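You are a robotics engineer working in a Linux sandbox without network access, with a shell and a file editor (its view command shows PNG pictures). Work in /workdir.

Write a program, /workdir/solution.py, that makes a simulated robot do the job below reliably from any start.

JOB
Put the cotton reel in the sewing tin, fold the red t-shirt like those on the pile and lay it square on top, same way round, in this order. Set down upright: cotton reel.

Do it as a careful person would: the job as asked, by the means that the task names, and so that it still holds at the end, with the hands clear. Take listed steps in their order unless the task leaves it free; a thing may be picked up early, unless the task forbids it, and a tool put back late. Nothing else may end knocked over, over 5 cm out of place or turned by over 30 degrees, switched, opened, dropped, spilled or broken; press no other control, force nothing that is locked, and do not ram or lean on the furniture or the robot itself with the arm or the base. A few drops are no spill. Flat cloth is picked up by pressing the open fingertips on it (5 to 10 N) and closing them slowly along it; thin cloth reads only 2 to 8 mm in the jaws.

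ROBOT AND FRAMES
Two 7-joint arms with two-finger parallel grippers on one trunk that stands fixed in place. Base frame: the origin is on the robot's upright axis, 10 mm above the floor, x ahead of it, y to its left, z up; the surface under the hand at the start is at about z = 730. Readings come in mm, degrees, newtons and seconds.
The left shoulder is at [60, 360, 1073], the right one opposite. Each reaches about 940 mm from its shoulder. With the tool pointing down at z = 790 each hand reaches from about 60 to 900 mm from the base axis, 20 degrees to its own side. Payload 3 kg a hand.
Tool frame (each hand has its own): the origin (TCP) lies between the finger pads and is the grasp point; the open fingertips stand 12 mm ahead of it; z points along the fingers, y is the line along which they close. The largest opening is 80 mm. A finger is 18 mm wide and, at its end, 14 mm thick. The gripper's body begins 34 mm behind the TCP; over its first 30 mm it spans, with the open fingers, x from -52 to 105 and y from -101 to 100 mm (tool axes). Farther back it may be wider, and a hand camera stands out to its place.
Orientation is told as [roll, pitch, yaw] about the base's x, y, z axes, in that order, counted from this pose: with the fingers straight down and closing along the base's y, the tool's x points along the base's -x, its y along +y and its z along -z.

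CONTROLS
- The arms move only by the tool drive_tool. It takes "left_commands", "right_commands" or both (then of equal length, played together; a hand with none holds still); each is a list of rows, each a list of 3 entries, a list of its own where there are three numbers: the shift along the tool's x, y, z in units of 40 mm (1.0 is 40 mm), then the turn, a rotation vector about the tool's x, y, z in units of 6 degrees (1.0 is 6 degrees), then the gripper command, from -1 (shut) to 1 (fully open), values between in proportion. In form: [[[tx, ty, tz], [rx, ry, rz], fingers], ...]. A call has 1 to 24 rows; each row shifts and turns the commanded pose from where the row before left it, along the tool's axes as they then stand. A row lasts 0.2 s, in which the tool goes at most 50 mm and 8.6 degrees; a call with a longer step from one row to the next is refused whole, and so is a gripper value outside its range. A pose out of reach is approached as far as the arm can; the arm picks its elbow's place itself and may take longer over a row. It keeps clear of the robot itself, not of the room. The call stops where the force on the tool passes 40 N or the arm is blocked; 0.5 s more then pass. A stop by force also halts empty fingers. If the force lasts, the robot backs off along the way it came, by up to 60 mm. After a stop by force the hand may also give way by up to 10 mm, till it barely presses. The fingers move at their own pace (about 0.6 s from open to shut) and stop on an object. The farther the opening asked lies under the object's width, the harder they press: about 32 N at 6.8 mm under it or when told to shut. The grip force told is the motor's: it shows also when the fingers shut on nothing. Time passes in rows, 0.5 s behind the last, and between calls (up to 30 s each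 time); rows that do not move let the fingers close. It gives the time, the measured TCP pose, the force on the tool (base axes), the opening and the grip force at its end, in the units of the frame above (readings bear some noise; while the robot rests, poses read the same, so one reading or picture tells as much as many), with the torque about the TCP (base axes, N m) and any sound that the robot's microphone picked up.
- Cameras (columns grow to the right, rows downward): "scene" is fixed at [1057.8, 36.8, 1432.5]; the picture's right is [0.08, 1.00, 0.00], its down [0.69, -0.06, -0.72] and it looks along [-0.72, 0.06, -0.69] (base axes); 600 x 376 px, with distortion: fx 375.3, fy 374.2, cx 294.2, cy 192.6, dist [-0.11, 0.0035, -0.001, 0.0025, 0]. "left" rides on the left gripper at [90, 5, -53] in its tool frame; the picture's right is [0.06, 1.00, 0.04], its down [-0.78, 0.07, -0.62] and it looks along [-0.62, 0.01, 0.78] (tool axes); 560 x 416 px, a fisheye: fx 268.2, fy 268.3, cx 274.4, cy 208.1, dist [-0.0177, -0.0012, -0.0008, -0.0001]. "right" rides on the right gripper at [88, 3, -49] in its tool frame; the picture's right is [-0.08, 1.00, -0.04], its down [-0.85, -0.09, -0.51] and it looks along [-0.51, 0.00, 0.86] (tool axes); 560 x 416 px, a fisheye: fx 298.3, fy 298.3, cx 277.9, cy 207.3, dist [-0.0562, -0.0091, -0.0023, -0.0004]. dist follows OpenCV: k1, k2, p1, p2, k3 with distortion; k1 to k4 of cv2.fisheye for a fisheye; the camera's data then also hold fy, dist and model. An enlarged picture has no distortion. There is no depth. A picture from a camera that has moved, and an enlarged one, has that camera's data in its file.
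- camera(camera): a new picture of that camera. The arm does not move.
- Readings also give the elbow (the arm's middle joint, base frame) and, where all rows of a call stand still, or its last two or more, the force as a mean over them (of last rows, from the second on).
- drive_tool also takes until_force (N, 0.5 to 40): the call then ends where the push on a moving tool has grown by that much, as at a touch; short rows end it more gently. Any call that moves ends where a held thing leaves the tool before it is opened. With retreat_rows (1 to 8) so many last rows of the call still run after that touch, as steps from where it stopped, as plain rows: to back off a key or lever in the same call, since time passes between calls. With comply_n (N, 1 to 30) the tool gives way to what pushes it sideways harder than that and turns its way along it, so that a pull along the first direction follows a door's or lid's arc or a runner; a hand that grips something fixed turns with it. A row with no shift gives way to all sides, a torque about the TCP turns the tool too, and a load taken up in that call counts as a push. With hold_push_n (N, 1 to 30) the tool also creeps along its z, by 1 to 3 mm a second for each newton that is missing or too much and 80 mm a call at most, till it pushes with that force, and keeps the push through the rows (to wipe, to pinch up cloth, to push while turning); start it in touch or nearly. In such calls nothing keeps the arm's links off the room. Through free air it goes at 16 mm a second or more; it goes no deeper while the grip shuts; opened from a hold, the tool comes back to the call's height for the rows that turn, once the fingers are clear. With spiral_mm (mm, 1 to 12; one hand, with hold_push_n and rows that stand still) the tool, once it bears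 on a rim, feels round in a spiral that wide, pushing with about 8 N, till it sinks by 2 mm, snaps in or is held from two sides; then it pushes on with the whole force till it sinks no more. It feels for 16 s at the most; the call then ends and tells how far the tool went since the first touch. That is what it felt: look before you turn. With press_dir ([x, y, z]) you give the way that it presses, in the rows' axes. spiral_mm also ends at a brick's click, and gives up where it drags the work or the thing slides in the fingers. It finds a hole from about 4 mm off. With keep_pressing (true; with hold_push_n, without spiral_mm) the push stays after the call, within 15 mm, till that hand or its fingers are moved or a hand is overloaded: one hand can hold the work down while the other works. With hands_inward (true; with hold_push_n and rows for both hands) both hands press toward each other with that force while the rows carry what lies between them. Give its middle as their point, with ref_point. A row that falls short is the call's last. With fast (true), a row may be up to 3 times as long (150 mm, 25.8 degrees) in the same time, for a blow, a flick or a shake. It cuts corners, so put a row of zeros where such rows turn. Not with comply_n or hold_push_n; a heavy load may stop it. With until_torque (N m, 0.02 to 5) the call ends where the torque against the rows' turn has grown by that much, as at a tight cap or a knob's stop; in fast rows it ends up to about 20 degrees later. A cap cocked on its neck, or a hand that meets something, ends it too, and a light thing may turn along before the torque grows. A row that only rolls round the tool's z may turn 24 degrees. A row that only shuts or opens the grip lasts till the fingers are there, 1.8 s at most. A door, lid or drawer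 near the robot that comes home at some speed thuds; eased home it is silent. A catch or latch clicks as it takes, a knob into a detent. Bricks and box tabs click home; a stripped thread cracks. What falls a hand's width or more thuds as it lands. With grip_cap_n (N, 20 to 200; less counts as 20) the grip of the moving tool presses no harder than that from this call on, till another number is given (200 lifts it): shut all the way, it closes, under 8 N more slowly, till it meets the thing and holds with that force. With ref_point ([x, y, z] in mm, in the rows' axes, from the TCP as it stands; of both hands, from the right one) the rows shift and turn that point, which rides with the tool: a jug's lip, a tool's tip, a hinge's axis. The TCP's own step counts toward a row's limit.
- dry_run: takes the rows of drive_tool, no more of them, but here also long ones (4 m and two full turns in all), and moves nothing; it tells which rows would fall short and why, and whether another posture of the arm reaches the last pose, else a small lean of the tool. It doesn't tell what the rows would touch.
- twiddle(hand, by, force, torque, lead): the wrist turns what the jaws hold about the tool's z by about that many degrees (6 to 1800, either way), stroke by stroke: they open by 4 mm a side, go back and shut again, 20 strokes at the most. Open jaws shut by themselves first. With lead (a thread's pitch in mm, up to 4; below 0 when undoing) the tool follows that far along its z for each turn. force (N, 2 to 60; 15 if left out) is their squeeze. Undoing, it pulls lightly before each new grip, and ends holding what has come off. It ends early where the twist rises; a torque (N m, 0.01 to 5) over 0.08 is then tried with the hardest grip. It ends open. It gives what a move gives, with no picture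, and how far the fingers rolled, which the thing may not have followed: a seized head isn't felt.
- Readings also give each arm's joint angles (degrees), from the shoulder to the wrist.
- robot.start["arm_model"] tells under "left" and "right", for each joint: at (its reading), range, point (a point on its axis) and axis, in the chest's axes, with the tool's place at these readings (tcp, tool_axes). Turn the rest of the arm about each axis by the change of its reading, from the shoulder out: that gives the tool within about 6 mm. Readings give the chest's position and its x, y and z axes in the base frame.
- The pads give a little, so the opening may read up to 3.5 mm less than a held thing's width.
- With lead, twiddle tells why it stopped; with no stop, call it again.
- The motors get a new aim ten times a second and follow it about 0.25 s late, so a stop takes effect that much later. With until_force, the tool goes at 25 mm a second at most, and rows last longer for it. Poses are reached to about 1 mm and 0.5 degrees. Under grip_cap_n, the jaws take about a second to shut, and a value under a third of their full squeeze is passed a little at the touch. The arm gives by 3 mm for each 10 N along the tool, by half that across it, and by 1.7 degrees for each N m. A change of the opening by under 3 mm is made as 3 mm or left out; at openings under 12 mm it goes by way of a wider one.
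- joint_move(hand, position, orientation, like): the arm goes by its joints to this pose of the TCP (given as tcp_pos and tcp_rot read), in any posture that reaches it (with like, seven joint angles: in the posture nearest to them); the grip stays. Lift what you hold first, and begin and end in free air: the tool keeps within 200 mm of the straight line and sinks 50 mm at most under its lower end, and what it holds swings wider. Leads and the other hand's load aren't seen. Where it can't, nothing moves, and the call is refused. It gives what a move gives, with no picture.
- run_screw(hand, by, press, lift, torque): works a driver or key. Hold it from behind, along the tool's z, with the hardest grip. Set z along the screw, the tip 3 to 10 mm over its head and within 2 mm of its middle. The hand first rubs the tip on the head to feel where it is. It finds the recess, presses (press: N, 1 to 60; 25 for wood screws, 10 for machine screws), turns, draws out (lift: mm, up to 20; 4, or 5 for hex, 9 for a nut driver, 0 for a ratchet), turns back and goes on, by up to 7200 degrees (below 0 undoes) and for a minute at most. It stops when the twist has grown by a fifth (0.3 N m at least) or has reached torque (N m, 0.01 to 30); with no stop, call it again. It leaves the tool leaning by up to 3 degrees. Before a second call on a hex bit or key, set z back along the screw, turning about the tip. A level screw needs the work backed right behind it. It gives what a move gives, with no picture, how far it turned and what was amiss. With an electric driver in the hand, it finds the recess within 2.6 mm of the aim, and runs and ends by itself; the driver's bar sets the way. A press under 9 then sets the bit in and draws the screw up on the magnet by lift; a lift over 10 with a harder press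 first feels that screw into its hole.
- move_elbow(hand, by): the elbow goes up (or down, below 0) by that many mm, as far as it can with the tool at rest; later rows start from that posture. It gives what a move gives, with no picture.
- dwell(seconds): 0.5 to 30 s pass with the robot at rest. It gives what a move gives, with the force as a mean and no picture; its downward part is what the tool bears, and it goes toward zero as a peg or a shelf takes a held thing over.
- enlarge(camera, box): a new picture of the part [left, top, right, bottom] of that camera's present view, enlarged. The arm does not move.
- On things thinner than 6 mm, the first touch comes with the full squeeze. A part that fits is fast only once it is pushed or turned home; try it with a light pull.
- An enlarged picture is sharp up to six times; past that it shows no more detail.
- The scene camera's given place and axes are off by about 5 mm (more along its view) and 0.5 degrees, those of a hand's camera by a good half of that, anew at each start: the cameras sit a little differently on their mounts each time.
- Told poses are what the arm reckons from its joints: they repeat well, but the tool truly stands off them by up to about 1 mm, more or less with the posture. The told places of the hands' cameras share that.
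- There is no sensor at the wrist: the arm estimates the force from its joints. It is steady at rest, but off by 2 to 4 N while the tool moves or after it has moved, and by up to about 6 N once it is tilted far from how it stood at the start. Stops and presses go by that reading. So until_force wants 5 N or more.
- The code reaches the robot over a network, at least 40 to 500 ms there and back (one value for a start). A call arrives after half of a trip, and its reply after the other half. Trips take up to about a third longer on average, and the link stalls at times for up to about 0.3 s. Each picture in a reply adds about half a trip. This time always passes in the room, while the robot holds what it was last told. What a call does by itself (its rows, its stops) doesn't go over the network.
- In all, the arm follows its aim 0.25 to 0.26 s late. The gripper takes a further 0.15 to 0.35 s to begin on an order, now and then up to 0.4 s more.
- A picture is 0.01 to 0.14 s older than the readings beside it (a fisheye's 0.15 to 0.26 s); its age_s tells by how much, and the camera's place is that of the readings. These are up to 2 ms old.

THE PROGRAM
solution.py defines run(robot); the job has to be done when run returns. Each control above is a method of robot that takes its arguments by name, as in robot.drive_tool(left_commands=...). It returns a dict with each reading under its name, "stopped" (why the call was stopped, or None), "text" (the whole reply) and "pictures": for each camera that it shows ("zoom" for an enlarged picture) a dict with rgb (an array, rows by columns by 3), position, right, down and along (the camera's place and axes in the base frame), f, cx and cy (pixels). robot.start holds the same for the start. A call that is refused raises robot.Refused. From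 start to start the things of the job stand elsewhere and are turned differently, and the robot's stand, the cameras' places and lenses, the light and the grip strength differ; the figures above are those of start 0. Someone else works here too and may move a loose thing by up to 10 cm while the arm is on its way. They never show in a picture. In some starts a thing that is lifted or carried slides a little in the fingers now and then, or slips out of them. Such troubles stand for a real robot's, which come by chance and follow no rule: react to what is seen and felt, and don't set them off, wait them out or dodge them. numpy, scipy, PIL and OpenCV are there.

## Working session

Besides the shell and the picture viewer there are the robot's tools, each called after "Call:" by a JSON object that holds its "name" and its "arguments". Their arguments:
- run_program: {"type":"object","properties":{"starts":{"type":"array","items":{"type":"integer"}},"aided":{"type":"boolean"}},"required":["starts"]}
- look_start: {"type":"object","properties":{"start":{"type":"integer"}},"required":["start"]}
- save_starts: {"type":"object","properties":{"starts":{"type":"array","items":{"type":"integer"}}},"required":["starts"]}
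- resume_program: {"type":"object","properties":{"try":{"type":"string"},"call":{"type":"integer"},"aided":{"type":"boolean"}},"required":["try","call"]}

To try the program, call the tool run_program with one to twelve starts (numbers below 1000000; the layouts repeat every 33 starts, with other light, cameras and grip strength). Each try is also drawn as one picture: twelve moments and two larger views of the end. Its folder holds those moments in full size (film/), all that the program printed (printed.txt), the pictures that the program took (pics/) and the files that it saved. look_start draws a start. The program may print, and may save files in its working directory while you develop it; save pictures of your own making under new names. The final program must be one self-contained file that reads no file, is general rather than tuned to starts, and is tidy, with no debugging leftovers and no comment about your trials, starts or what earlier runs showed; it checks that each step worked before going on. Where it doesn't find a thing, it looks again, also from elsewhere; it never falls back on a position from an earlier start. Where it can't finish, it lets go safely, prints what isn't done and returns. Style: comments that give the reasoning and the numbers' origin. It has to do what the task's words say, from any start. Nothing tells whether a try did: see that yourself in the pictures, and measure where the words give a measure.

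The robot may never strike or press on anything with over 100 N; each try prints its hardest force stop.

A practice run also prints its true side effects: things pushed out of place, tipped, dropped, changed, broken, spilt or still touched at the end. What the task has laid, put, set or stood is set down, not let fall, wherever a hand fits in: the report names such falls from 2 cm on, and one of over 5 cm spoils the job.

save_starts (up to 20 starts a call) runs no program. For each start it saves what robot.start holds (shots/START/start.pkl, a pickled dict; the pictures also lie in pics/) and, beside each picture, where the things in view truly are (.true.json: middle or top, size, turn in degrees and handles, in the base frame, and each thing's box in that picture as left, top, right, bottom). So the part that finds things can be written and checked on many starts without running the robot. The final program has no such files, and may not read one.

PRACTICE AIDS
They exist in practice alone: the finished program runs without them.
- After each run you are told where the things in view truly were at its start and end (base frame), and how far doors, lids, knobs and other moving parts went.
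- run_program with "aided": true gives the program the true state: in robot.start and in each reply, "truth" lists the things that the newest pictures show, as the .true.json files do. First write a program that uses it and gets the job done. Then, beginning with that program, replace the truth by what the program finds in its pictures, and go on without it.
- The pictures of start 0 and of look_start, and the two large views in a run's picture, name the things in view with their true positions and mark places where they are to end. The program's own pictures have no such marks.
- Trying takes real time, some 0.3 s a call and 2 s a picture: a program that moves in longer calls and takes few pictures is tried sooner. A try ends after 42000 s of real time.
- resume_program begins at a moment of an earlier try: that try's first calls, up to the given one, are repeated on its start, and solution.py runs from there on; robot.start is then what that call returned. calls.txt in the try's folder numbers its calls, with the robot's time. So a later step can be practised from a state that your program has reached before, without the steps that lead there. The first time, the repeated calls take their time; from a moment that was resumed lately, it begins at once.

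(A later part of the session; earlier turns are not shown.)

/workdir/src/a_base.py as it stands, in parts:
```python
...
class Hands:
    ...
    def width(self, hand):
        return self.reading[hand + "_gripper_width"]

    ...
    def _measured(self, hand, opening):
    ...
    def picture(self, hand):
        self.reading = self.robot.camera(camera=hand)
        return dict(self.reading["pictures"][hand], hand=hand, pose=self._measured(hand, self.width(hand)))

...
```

```bash
cd /workdir && cat src/b_vision.py
```

```text
# ---------------------------------------------------------------- vision

# Left half of the outline of the spread shirt (a, c), measured in pictures from above:
# hem, armpit, the sleeve's two corners, shoulder line, neck. Its scale is fitted.
HEM_CORNER, ARMPIT, CUFF_LOW, CUFF_TOP = (0, 181), (292, 183), (279, 219), (383, 277)
HALF_SHIRT = np.array([(0, 0), HEM_CORNER, ARMPIT, CUFF_LOW, CUFF_TOP, (443, 175), (484, 68), (496, 57),
                       (484, 20), (484, 0)], float)


def project(picture, points):
    """Pixels of points in a hand camera's (fisheye) picture, and the angle off its axis."""
    offset = points - np.asarray(picture["position"])
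    x, y, z = (offset @ np.asarray(picture[axis]) for axis in ("right", "down", "along"))
    off_axis = np.hypot(x, y) + 1e-9
    angle = np.arctan2(off_axis, z)
    gain = angle * np.polyval([*picture["dist"][::-1], 1], angle ** 2) / off_axis
    return picture["cx"] + picture["f"] * gain * x, picture["cy"] + picture["fy"] * gain * y, angle


class View:
    """A hand camera's picture, laid flat on the level plane through `centre`."""

    def __init__(self, picture, centre, radius, cell=2.0):
        self.picture, self.cell = picture, cell
        self.eye = np.asarray(picture["position"], float)
        steps = np.arange(-radius, radius, cell)
        self.points = Frame(centre, 0).at(*np.meshgrid(steps, steps, indexing="ij"))
        column, row, angle = project(picture, self.points)
        rgb = cv2.GaussianBlur(np.asarray(picture["rgb"], np.float32), (0, 0), 0.7)
        rgb = cv2.remap(rgb, column.astype(np.float32), row.astype(np.float32), cv2.INTER_LINEAR)
        self.seen = (rgb.max(axis=2) > 14) & (angle < 1.15) & ~self._behind_fingers()
        # Ratios of the channels hardly change with shade; the 4 calms the grain in the dark.
        red, self.green, self.blue = np.log(rgb + 4).transpose(2, 0, 1)
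        self.redness, self.warmth = red - self.green, red - self.blue

    def _behind_fingers(self):
        pose = self.picture["pose"]
        eye, rays = (self.eye - pose.point) @ pose.axes(), (self.points - self.eye) @ pose.axes()
        reach = (eye[0] - 10) / np.maximum(-rays[..., 0], 1e-6)     # to the fingers' near faces
        across = np.abs(eye[1] + reach * rays[..., 1]) - pose.opening / 2
        depth = eye[2] + reach * rays[..., 2]
        return (depth < -28) | ((depth < TIP + 3) & (across > -8) & (across < 50) & (reach < 1))

    def blobs(self, mask, least, most=np.inf):
        """Connected parts of a mask, holes filled, with areas (mm2) in a range; largest first."""
        mask = cv2.morphologyEx((mask & self.seen).astype(np.uint8), cv2.MORPH_OPEN, np.ones((3, 3), np.uint8))
        outlines, _ = cv2.findContours(mask, cv2.RETR_EXTERNAL, cv2.CHAIN_APPROX_SIMPLE)
        return [cv2.fillPoly(np.zeros_like(mask), [outline], 1) > 0
                for outline in sorted(outlines, key=cv2.contourArea, reverse=True)
                if least <= cv2.contourArea(outline) * self.cell ** 2 <= most]

    def area(self, blob):
        return blob.sum() * self.cell ** 2

    def middle(self, blob):
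        return self.points[blob].mean(axis=0)

    def distance(self, blob):
        """Signed distance to a blob's edge, negative inside."""
        outside, inside = (cv2.distanceTransform(part.astype(np.uint8), cv2.DIST_L2, 5) for part in (~blob, blob))
        return np.where(blob, 0.5 - inside, outside - 0.5) * self.cell

    def around(self, blob, near, far):
        distance = self.distance(blob)
        return (distance > near) & (distance < far) & self.seen

    def cells(self, points):
        return (points - self.points[0, 0])[..., :2] / self.cell

    def sample(self, image, points):
        return ndimage.map_coordinates(image, self.cells(points).T, order=1, mode="nearest", output=float)

    def covered_by(self, points):
        """The cells that a convex body, given by points on it, hides from the camera."""
        rays = points - self.eye
        flat = self.eye + rays * (self.points[0, 0, 2] - self.eye[2]) / np.minimum(rays[:, 2:], -10)
        hull = cv2.convexHull(self.cells(flat)[:, ::-1].round().astype(np.int32))
        return cv2.fillConvexPoly(np.zeros(self.seen.shape, np.uint8), hull, 1) > 0


def red_threshold(view):
    """The redness halfway between the cloth and the wood round it, for one camera in this light."""
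    warm = view.redness[view.seen & (view.warmth > 0.3) & (view.green > 3)]
    if warm.size < 1000:
        return None
    threshold = np.mean(np.percentile(warm, [20, 96]))
    for _ in range(3):
        blobs = view.blobs(view.redness > threshold, 15000)
        if not blobs:
            return None
        cloth, wood = np.median(view.redness[blobs[0]]), np.median(view.redness[view.around(blobs[0], 8, 40)])
        threshold = (cloth + wood) / 2
    return threshold if cloth - wood > 0.18 else None


def shirt_outline(scale, sides=(1, -1)):
    return np.concatenate([along_polyline(HALF_SHIRT * (1, side), 10) for side in sides]) * scale


def fit_outline(view, blob, outline, guess, free_scale=False):
    """Lays an outline on a blob's edge, heedless of parts that are missing or turned over.
    Returns its frame, its scale and the share of it that lies within 6 mm of the edge."""
    distance = view.distance(blob)

    def frame(values):
        return Frame(at_height(values, guess.origin[2]), values[2])

    def misses(values):
        return view.sample(distance, frame(values).at(*(outline * (values[3] if free_scale else 1)).T))

    values = [*guess.origin[:2], guess.heading, 1.0]
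    for tolerance in (15, 3):
        values = least_squares(misses, values, loss="cauchy", f_scale=tolerance, x_scale=[1, 1, 0.2, 0.003],
                               bounds=([-np.inf] * 3 + [0.85], [np.inf] * 3 + [1.15]), max_nfev=25).x
    return frame(values), values[3], np.mean(np.abs(misses(values)) < 6)


def fit_box(view, blob, heading):
    """The rectangle that follows a blob's edge, with the axis nearest to `heading` ahead."""
    points = view.points[blob]
    edge = view.points[blob & ~ndimage.binary_erosion(blob)]
    angle = cv2.minAreaRect(edge[:, :2].astype(np.float32))[2]
    guess = Frame(points.mean(axis=0), heading + wrap(angle - heading, 90))

    def box(values):
        return Box(at_height(values, guess.origin[2]), *values[2:])

    def misses(values):
        a, c = box(values).local(edge)
        return np.maximum(np.abs(a) - values[3] / 2, np.abs(c) - values[4] / 2) + view.cell / 2

    size = [np.std(side) * 12 ** 0.5 for side in guess.local(points)]
    return box(least_squares(misses, [*guess.origin[:2], guess.heading, *size], loss="soft_l1", f_scale=2).x)


def fit_folded(view, blob, red, heading):
    """A folded shirt's rectangle, collar ahead. The chest print lies nearer the fold than
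    the collar; `heading` decides only where no print shows."""
    printed = (view.distance(blob) < -12) & (view.redness < red) & view.seen
    if view.area(printed) > 300:
        offset = view.middle(blob) - view.middle(printed)
        if np.linalg.norm(offset) > 15:
            heading = heading_of(offset)
    return fit_box(view, blob, heading)


def find_corner(points, guess, out, aside):
    """Where the cloth's edges facing `out` and `aside` meet near a guess; the corner itself may be round."""
    corner = guess
    points = points[np.linalg.norm((points - guess)[:, :2], axis=1) < 90]
    for first, second in [(out, aside), (aside, out)] * 3:
        depth = (corner - points) @ second
        band = points[(depth > 14) & (depth < 34)]
        if len(band) < 20:
            return None
        corner = corner + first * np.percentile((band - corner) @ first, 99)
    return corner


@dataclass
class Disc:
    middle: np.ndarray
    diameter: float
    roundness: float
    blob: np.ndarray


def find_discs(view, mask, smallest, largest):
    """Round patches of a mask that stand on the table: what lies round them is coloured,
    unlike the grey floor and the white robot. Their hulls bridge glare and holes."""
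    discs = []
    for part in view.blobs(mask, 0.25 * smallest ** 2, largest ** 2):
        centre, radius = cv2.minEnclosingCircle(view.points[part][:, :2].astype(np.float32))
        diameter = 2 * radius + view.cell / 2
        if not smallest < diameter < largest:
            continue
        blob = view.covered_by(view.points[part])
        roundness = view.area(blob) / (np.pi * diameter ** 2 / 4)
        ring = view.around(blob, 5, 25)
        if roundness > 0.7 and ring.any() and np.mean(np.abs(view.warmth[ring]) > 0.3) > 0.5:
            discs.append(Disc(at_height(centre, view.points[0, 0, 2]), diameter, roundness, blob))
    return discs


def find_tin(view):
    """The tin is the one blue, round thing, a hand's span across. Glare pales its floor,
    so paler levels are tried too."""
    discs = [disc for level in (-0.3, -0.05, 0.2) for disc in find_discs(view, view.warmth < level, 85, 175)
             if np.percentile(view.warmth[disc.blob], 25) < -0.45]
    return max(discs, key=lambda disc: disc.roundness, default=None)


def find_flange(view):
    """The reel's cream top. Wood and cloth hold little blue, so it stands out most in that
    channel; several levels are tried, and the roundest, best set-off disc is taken."""
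    def merit(disc):
        contrast = np.median(view.blue[disc.blob]) - np.percentile(view.blue[view.around(disc.blob, 5, 25)], 80)
        return min(contrast, 0.6) * disc.roundness

    pale = (view.redness < 0.25) & (view.warmth > -0.25)
    discs = [disc for level in (4.5, 4.7, 4.9, 5.1) for disc in find_discs(view, pale & (view.blue > level), 23, 46)]
    return max((disc for disc in discs if merit(disc) > 0.25), key=merit, default=None)
```

```bash
cd /workdir && sed -n 1,330p src/c_job.py
```

```text
# ---------------------------------------------------------------- the job

REEL_HEIGHT = 48    # usual for a reel, and about that of the tin; the true one is triangulated
PILE_HEIGHT = 60    # three shirts; the true one is found by touch


@dataclass(frozen=True)
class Pinch:
    """A grip on the edge that faces `out`, `inset` from the corner toward `aside`. One
    finger stands `bite` inside that edge, the other sweeps in from beside the cloth."""
    corner: np.ndarray
    out: np.ndarray
    aside: np.ndarray
    inset: float
    bite: float
    yaw: float

    def pose(self):
        opening = self.bite + 16
        point = self.corner - self.inset * self.aside + (opening / 2 - self.bite) * self.out
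        # 3 degrees lower the outer fingertip by the cloth's thickness, onto the table.
        return Pose(point + (TIP + 3) * UP, self.yaw, opening, -3 * self.out)


class Job:
    def __init__(self, robot):
        self.hands = Hands(robot)
        self.table = TABLE_GUESS
        self.red = {}           # for each camera, the redness that parts cloth from wood
        self.tin = self.pile = None
        self.shirt = None       # frame at the middle of the hem
        self.scale = 1.0
        self.ground = None      # hull of all that was seen lying on the table

    # -- getting about

    def travel(self, hand, pose):
        """Up, across and down, well over the pile, the tallest thing on the table."""
        start = self.hands.pose[hand]
        high = [within_reach(hand, end.but(point=at_height(end.point, max(end.point[2], self.table + 130))))
                for end in (start, pose)]
        self.hands.go(hand, *high, within_reach(hand, pose))

    def park(self, hand):
        """Out of the other arm's way and of its camera's."""
        side = SIDE[hand]
        self.travel(hand, Pose(np.array([470, 430 * side, self.table + 260]), -90 * side))

    def look(self, hand, point, height, radius, yaw=None):
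        self.travel(hand, viewing_pose(point, height, -90 * SIDE[hand] if yaw is None else yaw))
        return self.glance(hand, point, radius)

    def glance(self, hand, point, radius):
        return View(self.hands.picture(hand), point, radius, max(1.0, radius / 250))

    def cloth(self, view):
        """The shirt in a view: the largest red patch that is neither the pile nor in the tin."""
        mask = view.redness > self.red[view.picture["hand"]]
        if self.pile:
            rim = self.pile_rim()
            mask &= ~view.covered_by(np.concatenate([rim, rim + (self.table - rim[0, 2]) * UP]))
        blobs = view.blobs(mask, 1500)
        if not blobs:
            raise Trouble("the t-shirt is not to be seen")
        return blobs[0]

    def survey(self, point, height=540):
        self.park("right")
        view = self.look("left", at_height(point, self.table + 4), height, 0.85 * height)
        return view, self.cloth(view)

    def pile_rim(self):
        """The lower shirts of a pile stand out from the top one by up to 15."""
        return Box(self.pile.origin, self.pile.heading, self.pile.length + 30, self.pile.width + 30).rim()

    def obstacles(self):
        """Points along the upper edges of the tin, the pile and the left arm's foot."""
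        circle = np.array([direction(angle) for angle in range(0, 360, 12)])
        return np.concatenate([self.pile_rim(), at_height(self.tin.middle, self.table + 60)
                               + circle * (self.tin.diameter / 2 + 4), shoulder("left") + 115 * circle])

    def workable(self, hand, pose, shifts):
        """For each shift of a pose near the table: is it in reach, with the hand clear?"""
        x, y, z = np.moveaxis((self.obstacles() - (pose.point + shifts)[:, None]) @ pose.axes(), -1, 0)
        body = (np.abs(x) < 52) & (np.abs(y) < 108)
        camera = (x > 0) & (x < 130) & (np.abs(y) < 45)
        reach = stretch(hand, pose, shifts)
        return (reach > SHORTEST) & (reach < LONGEST - 6) & ~((body | camera) & (z < -28)).any(axis=1)

    def least_shift(self, poses, pushing, outline, supported):
        """The shortest slide of the cloth after which all poses are workable, its outline is
        clear of the other things and the `supported` points are surely over the table."""
        steps = np.arange(-260, 261, 10)
        shifts = np.array([(x, y, 0) for x in steps for y in steps], float)
        shifts = shifts[np.argsort(np.linalg.norm(shifts, axis=1))]
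        for hand, pose in poses:
            shifts = shifts[self.workable(hand, pose, shifts)]
        if len(shifts) and not shifts[0].any():
            return shifts[0]
        for hand, pose in pushing.items():
            shifts = shifts[self.workable(hand, pose, shifts)]
        hull, obstacles = cv2.convexHull(outline[:, :2].astype(np.float32)), self.obstacles()
        for shift in shifts:
            if all(cv2.pointPolygonTest(self.ground, point[:2] + shift[:2], True) > -15 for point in supported) \
                    and all(cv2.pointPolygonTest(hull, point[:2] - shift[:2], True) < -10 for point in obstacles):
                return shift
        raise Trouble("there is no room to work on the t-shirt")

    # -- finding the things

    def find_shirt(self):
        """Looks from above where the left hand starts, then from other places."""
        start = self.hands.pose["left"].point
        for x, y in [(560, start[1] - 60), (680, 200), (500, 420), (500, 80)]:
            view = self.look("left", np.array([x, y, self.table + 3]), 560, 560)
            self.red["left"] = red_threshold(view)
            if self.red["left"] is None:
                continue
            blob = self.cloth(view)
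            guesses = [Frame(view.middle(blob) - 250 * direction(heading), heading) for heading in range(-180, 180, 45)]
            frame, scale, share = max((fit_outline(view, blob, shirt_outline(1), guess, True) for guess in guesses),
                                      key=lambda fit: fit[2])
            if share > 0.6:
                self.shirt, self.scale = Frame(at_height(frame.origin, self.table), wrap(frame.heading)), scale
                return
        raise Trouble("no spread t-shirt was found")

    def search(self, find, name, height, likely):
        """Looks for a thing with the right hand's camera, first where it is likely to be."""
        for x, y in [likely[:2], (450, -100), (700, -150), (650, -400), (420, -350), (450, 120)]:
            found = find(self.look("right", np.array([x, y, self.table + height]), 430, 420))
            if found:
                return found
        raise Trouble(f"the {name} was not found")

    def pile_in(self, view):
        if not self.red.get("right"):
            self.red["right"] = red_threshold(view)
        if not self.red["right"]:
            return None
        for blob in view.blobs(view.redness > self.red["right"], 25000, 90000):
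            box = fit_folded(view, blob, self.red["right"], self.shirt.heading)
            if abs(self.shirt.local(box.origin)[1]) > 300 or self.pile:
                return box
        return None

    def flange_in(self, view):
        view.seen &= ~view.covered_by(self.pile.rim())      # its print is pale too
        return find_flange(view)

    def take_stock(self):
        self.park("right")
        self.find_shirt()
        self.table = self.hands.feel("left", Pose(self.shirt.at(200, 0, 50), -90), 70) - 2.5    # less two layers
        self.find_shirt()
        if abs(self.shirt.heading) > 45:
            raise Trouble("the t-shirt's hem is not toward the robot")
        self.park("left")

        rough = self.search(self.pile_in, "pile", PILE_HEIGHT - 10, self.shirt.at(80, -460))
        touch = within_reach("right", Pose(rough.at(40, 30, 60), 90, 20))
        self.travel("right", touch.moved(50 * UP))
        self.pile = Box(at_height(rough.origin, self.hands.feel("right", touch, 90)), rough.heading, 0, 0)
        self.measure_pile()

        self.tin = self.search(find_tin, "sewing tin", REEL_HEIGHT, self.pile.at(280, 40))
        lying = [self.shirt.at(*shirt_outline(self.scale).T), self.pile.rim(), [self.tin.middle]]
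        self.ground = cv2.convexHull(np.concatenate(lying)[:, :2].astype(np.float32))

    def measure_pile(self):
        """From straight above, the top shirt hides the lower ones; its edge is 10 under its top."""
        for _ in range(3):
            box = self.pile_in(self.look("right", self.pile.at(0, 0, -10), 320, 260))
            if not box:
                raise Trouble("the pile was not found again")
            box.origin = box.at(0, 0, 10)
            centred = np.linalg.norm(box.origin - self.pile.origin) < 30
            self.pile = box
            if centred:
                return

    # -- the reel

    def sight_reel(self, top, yaw):
        """Top of the reel, where the lines of sight from two heights over it cross."""
        lines = []
        for height in (130, 50):
            self.hands.go("right", Pose(top + height * UP, yaw))
            view = self.glance("right", top, 170)
            flange = self.flange_in(view)
            if not flange:
                return None
            lines.append((view.eye, flange.middle - view.eye))
            top = flange.middle
        (first, first_ray), (second, second_ray) = lines
        share = np.linalg.lstsq(np.stack([first_ray, -second_ray], axis=1), second - first, rcond=None)[0]
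        crossing = second + share[1] * second_ray
        agree = np.linalg.norm(first + share[0] * first_ray - crossing) < 5 and abs(crossing[2] - top[2]) < 15
        return crossing if agree else None

    def stow_reel(self):
        likely = self.shirt.at(40, -240)
        for _ in range(5):
            likely = self.search(self.flange_in, "cotton reel", REEL_HEIGHT, likely).middle
            if np.linalg.norm(likely - self.tin.middle) < self.tin.diameter / 2 - 10:
                return
            # Jaws along the pile's side keep the gripper's long body off it.
            yaw = self.pile.heading + 90 + round(-self.pile.heading / 180) * 180
            self.travel("right", Pose(likely + 130 * UP, yaw))
            top = self.sight_reel(likely, yaw)
            if top is None:
                continue
            self.hands.go("right", Pose(top + 30 * UP, yaw), Pose(top - 10 * UP, yaw), step=20)
            self.hands.grip(["right"], 0)
            try:
                if self.hands.width("right") > 15:
                    self.carry_reel()
                    likely = self.tin.middle
            except Slipped:
                likely = self.hands.pose["right"].point
            self.hands.grip(["right"], 50)
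            self.hands.shift(["right"], 90 * UP)
        raise Trouble("the cotton reel could not be stood in the tin")

    def carry_reel(self):
        held = self.hands.pose["right"]
        for _ in range(3):
            over = within_reach("right", held.but(point=at_height(self.tin.middle, held.point[2] + 110)))
            self.hands.go("right", self.hands.pose["right"].but(point=at_height(self.hands.pose["right"].point, over.point[2])), over, carrying=True)
            tin = find_tin(self.glance("right", self.tin.middle, 220)) or self.tin
            there = np.linalg.norm(tin.middle - self.tin.middle) < 25
            self.tin = tin
            if there:
                break
        down = over.but(point=at_height(self.tin.middle, held.point[2]))
        self.hands.go("right", down.moved(80 * UP), down.moved(25 * UP), step=25, carrying=True)
        self.hands.go("right", down.moved(-12 * UP), step=4, until_force=5, carrying=True)

    # -- handling cloth

    def slide(self, pushing, shift, turn=0.0):
        """Cloth clings to the fingertips and to itself better than to the table, so all
        its layers follow open fingertips that press on it."""
        for hand, pose in pushing.items():
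            self.travel(hand, pose.moved(50 * UP))
        self.hands.move({hand: [pose.moved(10 * UP)] for hand, pose in pushing.items()}, step=20)
        self.hands.play({hand: [self.hands.pose[hand]] * 6 for hand in pushing}, hold_push_n=PRESS)
        self.hands.move({hand: [self.hands.pose[hand].moved(shift).but(yaw=pose.yaw + turn)]
                         for hand, pose in pushing.items()}, step=15, hold_push_n=PRESS)
        self.hands.shift(pushing, 60 * UP)

    def pinch(self, pinches):
        """Takes hold with both hands, aiming by a close look, and tries again where one is empty."""
        for _ in range(3):
            aimed = {}
            for hand, pinch in pinches.items():
                self.travel(hand, pinch.pose().moved(65 * UP))
                view = self.glance(hand, pinch.corner + 4 * UP, 110)
                corner = find_corner(view.points[self.cloth(view)], pinch.corner, pinch.out, pinch.aside)
                if corner is None:
                    raise Trouble("the t-shirt's edge is not where it was seen")
                aimed[hand] = replace(pinch, corner=corner)
            self.close_on({hand: pinch.pose() for hand, pinch in aimed.items()},
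                          {hand: -pinch.out / 2 for hand, pinch in aimed.items()})
            pinches = {hand: replace(pinch, bite=pinch.bite + 6) for hand, pinch in aimed.items()
                       if self.hands.width(hand) < 1.2}
            if not pinches:
                return
            self.hands.grip(pinches, 35)
        raise Trouble("the cloth could not be pinched up")

    def close_on(self, poses, drift):
        """Presses the fingertips down and shuts them slowly. For each mm of closing the hand
        goes by `drift`, a row later since the fingers lag; half a mm keeps one finger in place."""
        self.hands.move({hand: [pose.moved(35 * UP), pose.moved(6 * UP)] for hand, pose in poses.items()}, step=20)
        rows = int(max(pose.opening for pose in poses.values()) / 5.5)
        paths = {}
        for hand, pose in poses.items():
            # Orders under 3 mm are left out, so the last 12 are shut in one.
            openings = [pose.opening] * 4 + list(np.linspace(pose.opening, 12, rows)) + [0] * 3
            paths[hand] = [self.hands.pose[hand].moved(drift[hand] * (pose.opening - max(before, 3))).but(opening=now)
                           for before, now in zip(openings, openings[1:])]
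        self.hands.play(paths, hold_push_n=PRESS)
        self.hands.grip(poses, 0)

    def let_go(self, onward, opening=40):
        """Opens, then goes on a little, so that the trailing fingers brush the edge flat."""
        self.hands.grip(SIDE, opening)
        self.hands.shift(SIDE, 25 * onward + 4 * UP, 40 * onward + 55 * UP, step=20)

    # -- folding

    def side_pinches(self, side):
        """Left hand at the cuff, right hand at the hem's corner, cameras away from the robot."""
        shirt = self.shirt
        low, top, hem = (shirt.at(a * self.scale, side * c * self.scale) for a, c in (CUFF_LOW, CUFF_TOP, HEM_CORNER))
        cuff = heading_of(top - low)
        return {"left": Pinch(top, direction(cuff + 90 * side), direction(cuff), 35, 18, cuff - 180),
                "right": Pinch(hem, side * shirt.left, -shirt.ahead, 18, 18, shirt.heading + 180)}

    def fold_arc(self, pose, side):
        """Takes a pinched edge over to its mirror image in the fold line. The arc lies between
        a half circle, which would drag the shirt, and a triangle, which would let the flap sag."""
        a, c = self.shirt.local(pose.point)
        line = side * (self.pile.width / 2 + FOLD_ROOM)
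        twist = 2 * wrap(self.shirt.heading - pose.yaw, 180)
        arc = []
        for share in np.linspace(0, 1, 15)[1:]:
            across = (np.cos(np.pi * share) + 1 - 2 * share) / 2
            rise = 0.85 * (np.sin(np.pi * share) + 1 - abs(1 - 2 * share)) / 2
            point = self.shirt.at(a, line + (c - line) * across, TIP + 3 + abs(c - line) * rise + 14 * share)
            arc.append(Pose(point, pose.yaw + twist * share, 0, 25 * share * side * self.shirt.left))
        return arc

    def see_shirt(self, open_sides):
        """Finds the shirt anew by the sides that still lie open."""
        view, blob = self.survey(self.shirt.at(250, 45 * sum(open_sides)))
        outline = shirt_outline(self.scale)
        outline = outline[np.isin(np.sign(outline[:, 1]), open_sides) | (np.abs(outline[:, 1]) < 70)]
        frame, _, share = fit_outline(view, blob, outline, self.shirt)
        if share < 0.4:
            raise Trouble("the t-shirt has lost its shape")
        self.shirt = frame
        return view.points[blob]

    def bring_side_in_reach(self, side, open_sides):
        for _ in range(4):
            cloth = self.see_shirt(open_sides)
            pinches = self.side_pinches(side)
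            poses = [(hand, pose) for hand, pinch in pinches.items()
```

```bash
cd /workdir && sed -n 331,800p src/c_job.py; cat dev/wrap.py dev/m_all.py dev/mk2.sh
```

```text
                     for pose in (pinch.pose(), self.fold_arc(pinch.pose(), side)[-1])]
            # Cloth can be pulled but not pushed: the hands press near the side that leads.
            shirt = self.shirt
            if side < 0:
                pushing = {"left": Pose(shirt.at(230, 150, TIP + 3), shirt.heading - 90)}
            else:
                pushing = {"left": Pose(shirt.at(385, -85, TIP + 5), shirt.heading - 90),
                           "right": Pose(shirt.at(45, -65, TIP + 5), shirt.heading + 180, 30)}
            shift = self.least_shift(poses, pushing, cloth, [pinches["right"].corner])
            if not shift.any():
                return
            shift *= 1 + 12 / np.linalg.norm(shift)     # the cloth stretches before it follows
            self.slide(pushing, shift)
            self.shirt = Frame(shirt.origin + shift, shirt.heading)
        raise Trouble("the t-shirt could not be slid into reach")

    def fold_side(self, side, open_sides):
        self.bring_side_in_reach(side, open_sides)
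        self.pinch(self.side_pinches(side))
        self.hands.move({hand: self.fold_arc(self.hands.pose[hand], side) for hand in SIDE}, carrying=True)
        self.let_go(-side * self.shirt.left)

    def fold_sides(self):
        self.fold_side(-1, (1, -1))
        self.fold_side(1, (1,))

    def see_strip(self):
        view, blob = self.survey(self.shirt.at(250, 0), 450)
        strip = fit_box(view, blob, self.shirt.heading)
        points = view.points[blob]
        corners = {hand: find_corner(points, at_height(strip.at(strip.length / 2, side * strip.width / 2), self.table),
                                     strip.ahead, side * strip.left) for hand, side in SIDE.items()}
        if strip.width > self.pile.width + 60 or any(corner is None for corner in corners.values()):
            raise Trouble("the t-shirt's sides did not stay folded")
        return strip, points, {hand: Pinch(corners[hand], strip.ahead, side * strip.left, 20, SH_BITE,
                                           strip.heading - 90 * side) for hand, side in SIDE.items()}

    def fold_in_half(self):
        hem = None
        for _ in range(4):
            strip, cloth, pinches = self.see_strip()
            shoulders = np.mean([pinch.corner for pinch in pinches.values()], axis=0)
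            if hem is None:
                hem = strip.local(shoulders)[0] + strip.length / 2     # its distance from the shoulders
            poses = [(hand, pinch.pose()) for hand, pinch in pinches.items()]
            shift = self.least_shift(poses, {}, cloth, [shoulders - 300 * strip.ahead])
            if not shift.any():
                break
            shift *= 1 + 10 / np.linalg.norm(shift)
            back = max(0, -shift @ strip.ahead)
            press = Pose(shoulders - min(hem - back - 45, 240) * strip.ahead + (TIP + 5) * UP, strip.heading - 90)
            self.slide({"left": press}, shift)
            self.shirt = Frame(self.shirt.origin + shift, strip.heading)
        else:
            raise Trouble("the t-shirt could not be slid into reach")

        self.pinch(pinches)
        held = Frame(at_height(np.mean([pose.point for pose in self.hands.pose.values()], axis=0), self.table), strip.heading)
        length = hem - SH_BITE
        self.carry(held, [(-8, 55, 0), (-45, 140, 8), (-90, 200, 12)])
        view = self.glance("left", held.at(-300, 0, 3), 260)
        a, c = held.local(view.points[self.cloth(view)])
        end = np.percentile(a[(np.abs(c) < 70) & (a < -150)], 0.5)
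        note("hem", hem, end)
        self.carry(held, [(end + 235, 205, 15), (end + 165, 165, 20), (end + 100, 105, 25), (end + 62, 60, 25),
                          (end + SH_BITE + 14, 36, 25)])
        self.let_go(-held.ahead)
        self.packet = Frame(held.at(end + 120, 0), held.heading + 180)

    def carry(self, frame, stations, splay=0.0, apart=0.0, step=22):
        """Both hands side by side through stations (a, z, lean ahead), keeping their distance."""
        half = np.linalg.norm(self.hands.pose["left"].point - self.hands.pose["right"].point) / 2
        self.hands.move({hand: [Pose(frame.at(a, side * half, z), frame.heading - side * (90 + splay), 0,
                                     lean * frame.ahead - side * apart * frame.left) for a, z, lean in stations]
                         for hand, side in SIDE.items()}, step=step, carrying=True)

    def see_packet(self):
        view, blob = self.survey(self.packet.origin, 380)
        self.packet = fit_folded(view, blob, self.red["left"], self.packet.heading)
        self.packet.origin[2] = self.table
        return view.points[blob]

    def turn_packet(self):
        for _ in range(4):
            self.see_packet()
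            packet = self.packet
            # The lay-down can make up for some 25 degrees.
            turn = wrap(self.pile.heading - 15 - packet.heading)
            goal = Box(packet.origin, packet.heading + turn, packet.length, packet.width)
            poses = [(hand, self.corner_pose(goal, side, goal.at(goal.length / 2, side * goal.width / 2)))
                     for hand, side in SIDE.items()]
            circle = packet.origin + np.hypot(packet.length, packet.width) / 2 * np.array([direction(angle) for angle in range(0, 360, 30)])
            swept = circle if abs(turn) > 25 else goal.rim()
            shift = self.least_shift(poses, {}, swept, goal.rim()[::4])
            if abs(turn) < 12 and not shift.any():
                return
            turn *= 1.12
            self.slide({"left": Pose(packet.at(0, 0, TIP + 10), -75 - turn / 2)}, shift * 1.1, turn)
            self.packet = Frame(packet.origin + shift, goal.heading)
        raise Trouble("the folded t-shirt could not be turned")

    def corner_pose(self, packet, side, corner):
        return Pose(corner - 24 * packet.ahead - side * 14 * packet.left + TIP * UP, packet.heading - side * (90 + SPLAY),
                    WIDE)

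    def lay_on_pile(self):
        self.turn_packet()
        packet = self.packet
        poses = {}
        for hand, side in SIDE.items():
            guess = packet.at(packet.length / 2, side * packet.width / 2)
            self.travel(hand, self.corner_pose(packet, side, guess).moved(75 * UP + 15 * side * packet.left))
            view = self.glance(hand, guess + 8 * UP, 110)
            poses[hand] = self.corner_pose(packet, side, find_corner(view.points[self.cloth(view)], guess, packet.ahead, side * packet.left))
        self.close_on(poses, {hand: np.zeros(3) for hand in SIDE})
        held = Frame(at_height(np.mean([pose.point for pose in self.hands.pose.values()], axis=0), self.table), packet.heading)
        self.carry(held, [(-10, 70, 8), (-60, 170, 15), (-100, 240, 15), (-100, 310, 15)], SPLAY, 10)
        pile = self.pile
        self.carry(pile, [(-110, 245, 15), (-110, 185, 15), (-55, 150, 15), (10, 90, 12), (55, 50, 8)], SPLAY, 12)
        self.carry(pile, [(pile.length / 2 - 20, 22, 0)], SPLAY, 6)
        self.hands.grip(SIDE, 75)
        self.hands.shift(SIDE, 70 * UP, step=20)
        self.park("left")
        self.look("right", pile.origin, 300, 260)


FOLD_ROOM = 7
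SH_BITE = 26
SPLAY = 32

# ---- dev
import builtins,traceback,time
np.set_printoptions(suppress=True,precision=0,linewidth=200)
def note(*a):
    with open('log.txt','a') as f: builtins.print(*[round(x,1) if isinstance(x,float) else x for x in a],file=f)
class Spy:
    def __init__(s,r): s.r=r; s.start=r.start; s.Refused=r.Refused; s.n=0; s.truth={}; s.take(r.start)
    def take(s,rep):
        for t in rep.get('truth') or []:
            k=t['name']+('_top' if 'top' in t else '')
            if k.startswith('folded') and k in s.truth and s.truth[k]['centre'][2]>t['centre'][2]+8: continue
            s.truth[k]=t
    def __getattr__(s,name):
        def f(**kw):
            rep=getattr(s.r,name)(**kw); s.n+=1; s.take(rep)
            if rep.get('stopped') and 'until_force' not in kw: note('  #%d STOP'%s.n,rep['stopped'][:110])
            for l in rep['text'].split('\n'):
                if 'out of reach' in l: note('  #%d'%s.n,l[:6],l[56:170])
            return rep
        return f
def tell(job,F,tag):
    s=job.hands.robot.truth.get('red t-shirt')
    if not s: return
    L=lambda P:np.c_[np.array(F.local(np.array(P))).T,np.array(P)[:,2]-F.origin[2]].round().astype(int).tolist()
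    note('   ',tag,'own',L(s['own_corners']),'neck',L([s['neck']])[0],'cor',[p[:2] for p in L(s['corners'])],'top %.0f'%(s['top_z']-F.origin[2]))
def hook(name,after):
    f=getattr(Job,name)
    def g(self,*a,**k):
        n=self.hands.robot.n; r=f(self,*a,**k); after(self,'#%d-%d t%.0f %s'%(n,self.hands.robot.n,self.hands.reading['clock'],name),a,r); return r
    setattr(Job,name,g)
def box(b): return '%s h%.1f %.0fx%.0f'%(b.origin,b.heading,b.length,b.width)
hook('take_stock',lambda s,t,a,r:note(t,s.table,s.scale*100,'pile',box(s.pile),'tin',s.tin.middle,s.tin.diameter))
hook('stow_reel',lambda s,t,a,r:note(t))
hook('slide',lambda s,t,a,r:note(t,*a[1:]))
hook('close_on',lambda s,t,a,r:note(t,*['%s w%.1f g%.0f z%.0f'%(h[0],s.hands.width(h),s.hands.squeeze(h),s.hands.pose[h].point[2]-s.table) for h in a[0]]))
hook('see_shirt',lambda s,t,a,r:(note(t,s.shirt.origin,s.shirt.heading),tell(s,s.shirt,'')))
hook('see_strip',lambda s,t,a,r:(note(t,box(r[0])),tell(s,r[0],'')))
hook('see_packet',lambda s,t,a,r:(note(t,box(s.packet)),tell(s,s.packet,'')))
hook('lay_on_pile',lambda s,t,a,r:(note(t),tell(s,s.pile,'END')))
def snap(job,P,rad=200):
    c=job.hands.robot.camera(camera='scene')['pictures']['scene']; d=P-c['position']; x,y=d@c['right']/(d@c['along']),d@c['down']/(d@c['along']); g=1+c['dist'][0]*(x*x+y*y)
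    u,v=c['cx']+c['f']*x*g,c['cy']+c['fy']*y*g; r=rad*c['f']/np.linalg.norm(d); H,W=c['rgb'].shape[:2]
    try: job.hands.robot.enlarge(camera='scene',box=[int(max(0,u-r)),int(max(0,v-.7*r)),int(min(W,u+r)),int(min(H,v+.7*r))])
    except Exception: pass
def guarded(f):
    def run(robot):
        t0=time.time(); job=Job(Spy(robot))
        try: f(job)
        except Exception: note(traceback.format_exc()[-700:])
        note('real',time.time()-t0)
    return run
@guarded
def run(job):
    job.take_stock(); job.stow_reel(); job.fold_sides(); job.fold_in_half(); job.lay_on_pile(); snap(job,job.pile.origin)
cd /workdir; cat src/a_base.py src/b_vision.py src/c_job.py dev/wrap.py "$@" > solution.py; python3 -m py_compile solution.py; date
```

Call:
{"name": "run_program", "arguments": {"starts": [0,1,2,3,31,5], "aided": true}}

```text
start 0: the program ran to its end; ended at 8 s after 3 calls; force stops 0; side effects: none; picture: runs/019_start0/film.png
truly, at the start (base frame, mm): cotton reel middle [302.0, 78.0, 756.0], turned 178.0 degrees; sewing tin top [670.0, -136.0, 735.0], turned -11.0 degrees; red t-shirt middle [649.0, 250.0, 733.0], its own corners (two of the hem, then the upper outer ends) [[392.0, 64.0, 732.0], [387.0, 428.0, 733.0], [772.0, 527.0, 733.0], [781.0, -22.0, 733.0]], the middle of its top edge [873.0, 254.0, 732.0], 100% lying open; sewing tin middle [670.0, -136.0, 757.0], turned -11.0 degrees; folded red t-shirt middle [434.0, -210.0, 782.0], turned -91.0 degrees; folded red t-shirt middle [432.0, -209.0, 761.0], turned -90.0 degrees; folded red t-shirt middle [437.0, -217.0, 741.0], turned -93.0 degrees
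truly, at the end (base frame, mm): cotton reel middle [302.0, 78.0, 756.0], turned 178.0 degrees; sewing tin top [670.0, -136.0, 735.0], turned -11.0 degrees; red t-shirt middle [649.0, 250.0, 733.0], its own corners (two of the hem, then the upper outer ends) [[392.0, 64.0, 732.0], [387.0, 428.0, 733.0], [772.0, 527.0, 733.0], [781.0, -22.0, 733.0]], the middle of its top edge [873.0, 254.0, 732.0], 100% lying open; folded red t-shirt middle [434.0, -210.0, 782.0], turned -91.0 degrees; folded red t-shirt middle [432.0, -209.0, 761.0], turned -90.0 degrees; folded red t-shirt middle [437.0, -217.0, 741.0], turned -93.0 degrees; sewing tin middle [670.0, -136.0, 757.0], turned -11.0 degrees

start 1: the program ran to its end; ended at 9 s after 3 calls; force stops 0; side effects: none; picture: runs/019_start1/film.png
truly, at the start (base frame, mm): cotton reel middle [342.0, -21.0, 769.0], turned 152.0 degrees; sewing tin top [673.0, -219.0, 749.0], turned -19.0 degrees; red t-shirt middle [579.0, 242.0, 747.0], its own corners (two of the hem, then the upper outer ends) [[337.0, 36.0, 747.0], [303.0, 399.0, 748.0], [680.0, 527.0, 748.0], [730.0, -20.0, 748.0]], the middle of its top edge [802.0, 262.0, 747.0], 100% lying open; folded red t-shirt middle [440.0, -224.0, 797.0], turned -80.0 degrees; folded red t-shirt middle [441.0, -219.0, 776.0], turned -79.0 degrees; sewing tin middle [673.0, -219.0, 770.0], turned -19.0 degrees; folded red t-shirt middle [449.0, -226.0, 755.0], turned -82.0 degrees
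truly, at the end (base frame, mm): cotton reel middle [342.0, -21.0, 769.0], turned 152.0 degrees; sewing tin top [673.0, -219.0, 749.0], turned -19.0 degrees; red t-shirt middle [579.0, 242.0, 747.0], its own corners (two of the hem, then the upper outer ends) [[337.0, 36.0, 747.0], [303.0, 399.0, 748.0], [680.0, 527.0, 748.0], [730.0, -20.0, 748.0]], the middle of its top edge [802.0, 262.0, 747.0], 100% lying open; folded red t-shirt middle [440.0, -224.0, 797.0], turned -80.0 degrees; folded red t-shirt middle [441.0, -219.0, 776.0], turned -79.0 degrees; folded red t-shirt middle [449.0, -226.0, 755.0], turned -82.0 degrees; sewing tin middle [673.0, -219.0, 770.0], turned -19.0 degrees

start 2: the program ran to its end; ended at 8 s after 3 calls; force stops 0; side effects: none; picture: runs/019_start2/film.png
truly, at the start (base frame, mm): cotton reel middle [467.0, -39.0, 757.0], turned 13.0 degrees; sewing tin top [766.0, -201.0, 738.0], turned 34.0 degrees; red t-shirt middle [571.0, 245.0, 737.0], its own corners (two of the hem, then the upper outer ends) [[368.0, 1.0, 736.0], [272.0, 352.0, 737.0], [621.0, 543.0, 737.0], [766.0, 14.0, 737.0]], the middle of its top edge [787.0, 304.0, 736.0], 100% lying open; folded red t-shirt middle [491.0, -264.0, 786.0], turned -76.0 degrees; folded red t-shirt middle [491.0, -259.0, 765.0], turned -74.0 degrees; folded red t-shirt middle [500.0, -265.0, 745.0], turned -77.0 degrees; sewing tin middle [766.0, -201.0, 757.0], turned 34.0 degrees
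truly, at the end (base frame, mm): cotton reel middle [467.0, -39.0, 757.0], turned 13.0 degrees; sewing tin top [766.0, -201.0, 738.0], turned 34.0 degrees; red t-shirt middle [571.0, 245.0, 737.0], its own corners (two of the hem, then the upper outer ends) [[368.0, 1.0, 736.0], [272.0, 352.0, 737.0], [621.0, 543.0, 737.0], [766.0, 14.0, 737.0]], the middle of its top edge [787.0, 304.0, 736.0], 100% lying open; folded red t-shirt middle [491.0, -264.0, 786.0], turned -76.0 degrees; folded red t-shirt middle [491.0, -259.0, 765.0], turned -74.0 degrees; folded red t-shirt middle [500.0, -265.0, 745.0], turned -77.0 degrees

start 3: the program ran to its end; ended at 8 s after 3 calls; force stops 0; side effects: none; picture: runs/019_start3/film.png
truly, at the start (base frame, mm): cotton reel middle [422.0, 16.0, 772.0], turned 18.0 degrees; sewing tin top [813.0, -153.0, 754.0], turned 2.0 degrees; red t-shirt middle [687.0, 284.0, 752.0], its own corners (two of the hem, then the upper outer ends) [[399.0, 152.0, 751.0], [465.0, 511.0, 752.0], [862.0, 531.0, 752.0], [763.0, -8.0, 752.0]], the middle of its top edge [908.0, 244.0, 751.0], 100% lying open; folded red t-shirt middle [425.0, -160.0, 802.0], turned -105.0 degrees; sewing tin middle [813.0, -153.0, 774.0], turned 2.0 degrees; folded red t-shirt middle [422.0, -160.0, 781.0], turned -104.0 degrees; folded red t-shirt middle [426.0, -169.0, 760.0], turned -107.0 degrees
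truly, at the end (base frame, mm): cotton reel middle [422.0, 16.0, 772.0], turned 18.0 degrees; sewing tin top [813.0, -153.0, 754.0], turned 2.0 degrees; red t-shirt middle [687.0, 284.0, 752.0], its own corners (two of the hem, then the upper outer ends) [[399.0, 152.0, 751.0], [465.0, 511.0, 752.0], [862.0, 531.0, 752.0], [763.0, -8.0, 752.0]], the middle of its top edge [908.0, 244.0, 751.0], 100% lying open; folded red t-shirt middle [425.0, -160.0, 802.0], turned -105.0 degrees; folded red t-shirt middle [422.0, -160.0, 781.0], turned -104.0 degrees; folded red t-shirt middle [426.0, -169.0, 760.0], turned -107.0 degrees

start 31: the program ran to its end; ended at 9 s after 3 calls; force stops 0; side effects: none; picture: runs/019_start31/film.png
truly, at the start (base frame, mm): cotton reel middle [347.0, -14.0, 765.0], turned 8.0 degrees; sewing tin top [811.0, -106.0, 746.0], turned 34.0 degrees; red t-shirt middle [575.0, 261.0, 744.0], its own corners (two of the hem, then the upper outer ends) [[359.0, 29.0, 743.0], [283.0, 385.0, 744.0], [641.0, 556.0, 745.0], [756.0, 20.0, 745.0]], the middle of its top edge [794.0, 308.0, 743.0], 100% lying open; folded red t-shirt middle [486.0, -204.0, 794.0], turned -75.0 degrees; folded red t-shirt middle [486.0, -199.0, 773.0], turned -74.0 degrees; folded red t-shirt middle [494.0, -204.0, 752.0], turned -77.0 degrees; sewing tin middle [811.0, -106.0, 766.0], turned 34.0 degrees
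truly, at the end (base frame, mm): cotton reel middle [347.0, -14.0, 765.0], turned 8.0 degrees; sewing tin top [811.0, -106.0, 746.0], turned 34.0 degrees; red t-shirt middle [575.0, 261.0, 744.0], its own corners (two of the hem, then the upper outer ends) [[359.0, 29.0, 743.0], [283.0, 385.0, 744.0], [641.0, 556.0, 745.0], [756.0, 20.0, 745.0]], the middle of its top edge [794.0, 308.0, 743.0], 100% lying open; folded red t-shirt middle [486.0, -204.0, 794.0], turned -75.0 degrees; folded red t-shirt middle [486.0, -199.0, 773.0], turned -74.0 degrees; folded red t-shirt middle [494.0, -204.0, 752.0], turned -77.0 degrees

start 5: the program ran to its end; ended at 8 s after 3 calls; force stops 0; side effects: none; picture: runs/019_start5/film.png
truly, at the start (base frame, mm): cotton reel middle [482.0, -18.0, 754.0], turned 27.0 degrees; sewing tin top [814.0, -182.0, 735.0], turned 24.0 degrees; red t-shirt middle [658.0, 271.0, 734.0], its own corners (two of the hem, then the upper outer ends) [[425.0, 56.0, 733.0], [376.0, 417.0, 734.0], [747.0, 560.0, 734.0], [821.0, 17.0, 734.0]], the middle of its top edge [880.0, 302.0, 733.0], 100% lying open; folded red t-shirt middle [529.0, -209.0, 783.0], turned -89.0 degrees; folded red t-shirt middle [527.0, -212.0, 762.0], turned -88.0 degrees; folded red t-shirt middle [533.0, -219.0, 742.0], turned -91.0 degrees; sewing tin middle [814.0, -182.0, 757.0], turned 24.0 degrees
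truly, at the end (base frame, mm): cotton reel middle [482.0, -18.0, 754.0], turned 27.0 degrees; sewing tin top [814.0, -182.0, 735.0], turned 24.0 degrees; red t-shirt middle [658.0, 271.0, 734.0], its own corners (two of the hem, then the upper outer ends) [[425.0, 56.0, 733.0], [376.0, 417.0, 734.0], [747.0, 560.0, 734.0], [821.0, 17.0, 734.0]], the middle of its top edge [880.0, 302.0, 733.0], 100% lying open; folded red t-shirt middle [529.0, -209.0, 783.0], turned -89.0 degrees; folded red t-shirt middle [527.0, -212.0, 762.0], turned -88.0 degrees; folded red t-shirt middle [533.0, -219.0, 742.0], turned -91.0 degrees
```

```bash
cd /workdir && cat runs/019_start0/log.txt; cat runs/019_start0/calls.txt; cat runs/019_start1/log.txt
```

```text
ution.py", line 506, in look
    return self.glance(hand, point, radius)
           ~~~~~~~~~~~^^^^^^^^^^^^^^^^^^^^^
  File "solution.py", line 509, in glance
    return View(self.hands.picture(hand), point, radius, max(1.0, radius / 250))
                ~~~~~~~~~~~~~~~~~~^^^^^^
  File "solution.py", line 177, in picture
    return dict(self.reading["pictures"][hand], hand=hand, pose=self._measured(hand, self.width(hand)))
                                                                                     ~~~~~~~~~~^^^^^^
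  File "solution.py", line 160, in width
    return self.reading[hand + "_gripper_width"]
           ~~~~~~~~~~~~^^^^^^^^^^^^^^^^^^^^^^^^^
KeyError: 'left_gripper_width'

real 5.4
1 3.8 s drive_tool
2 7.5 s drive_tool
3 7.6 s camera
ution.py", line 506, in look
    return self.glance(hand, point, radius)
           ~~~~~~~~~~~^^^^^^^^^^^^^^^^^^^^^
  File "solution.py", line 509, in glance
    return View(self.hands.picture(hand), point, radius, max(1.0, radius / 250))
                ~~~~~~~~~~~~~~~~~~^^^^^^
  File "solution.py", line 177, in picture
    return dict(self.reading["pictures"][hand], hand=hand, pose=self._measured(hand, self.width(hand)))
                                                                                     ~~~~~~~~~~^^^^^^
  File "solution.py", line 160, in width
    return self.reading[hand + "_gripper_width"]
           ~~~~~~~~~~~~^^^^^^^^^^^^^^^^^^^^^^^^^
KeyError: 'left_gripper_width'

real 5.8
```

```bash
cd /workdir && python3 - <<'E'
p='src/a_base.py'; s=open(p).read()
s=s.replace('''        self.reading = self.robot.camera(camera=hand)
        return dict(self.reading["pictures"][hand], hand=hand, pose=self._measured(hand, self.width(hand)))''','''        picture = self.robot.camera(camera=hand)["pictures"][hand]
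        return dict(picture, hand=hand, pose=self._measured(hand, self.width(hand)))''')
open(p,'w').write(s)
E
bash dev/mk2.sh dev/m_all.py
```

```text
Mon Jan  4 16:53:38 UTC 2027
```

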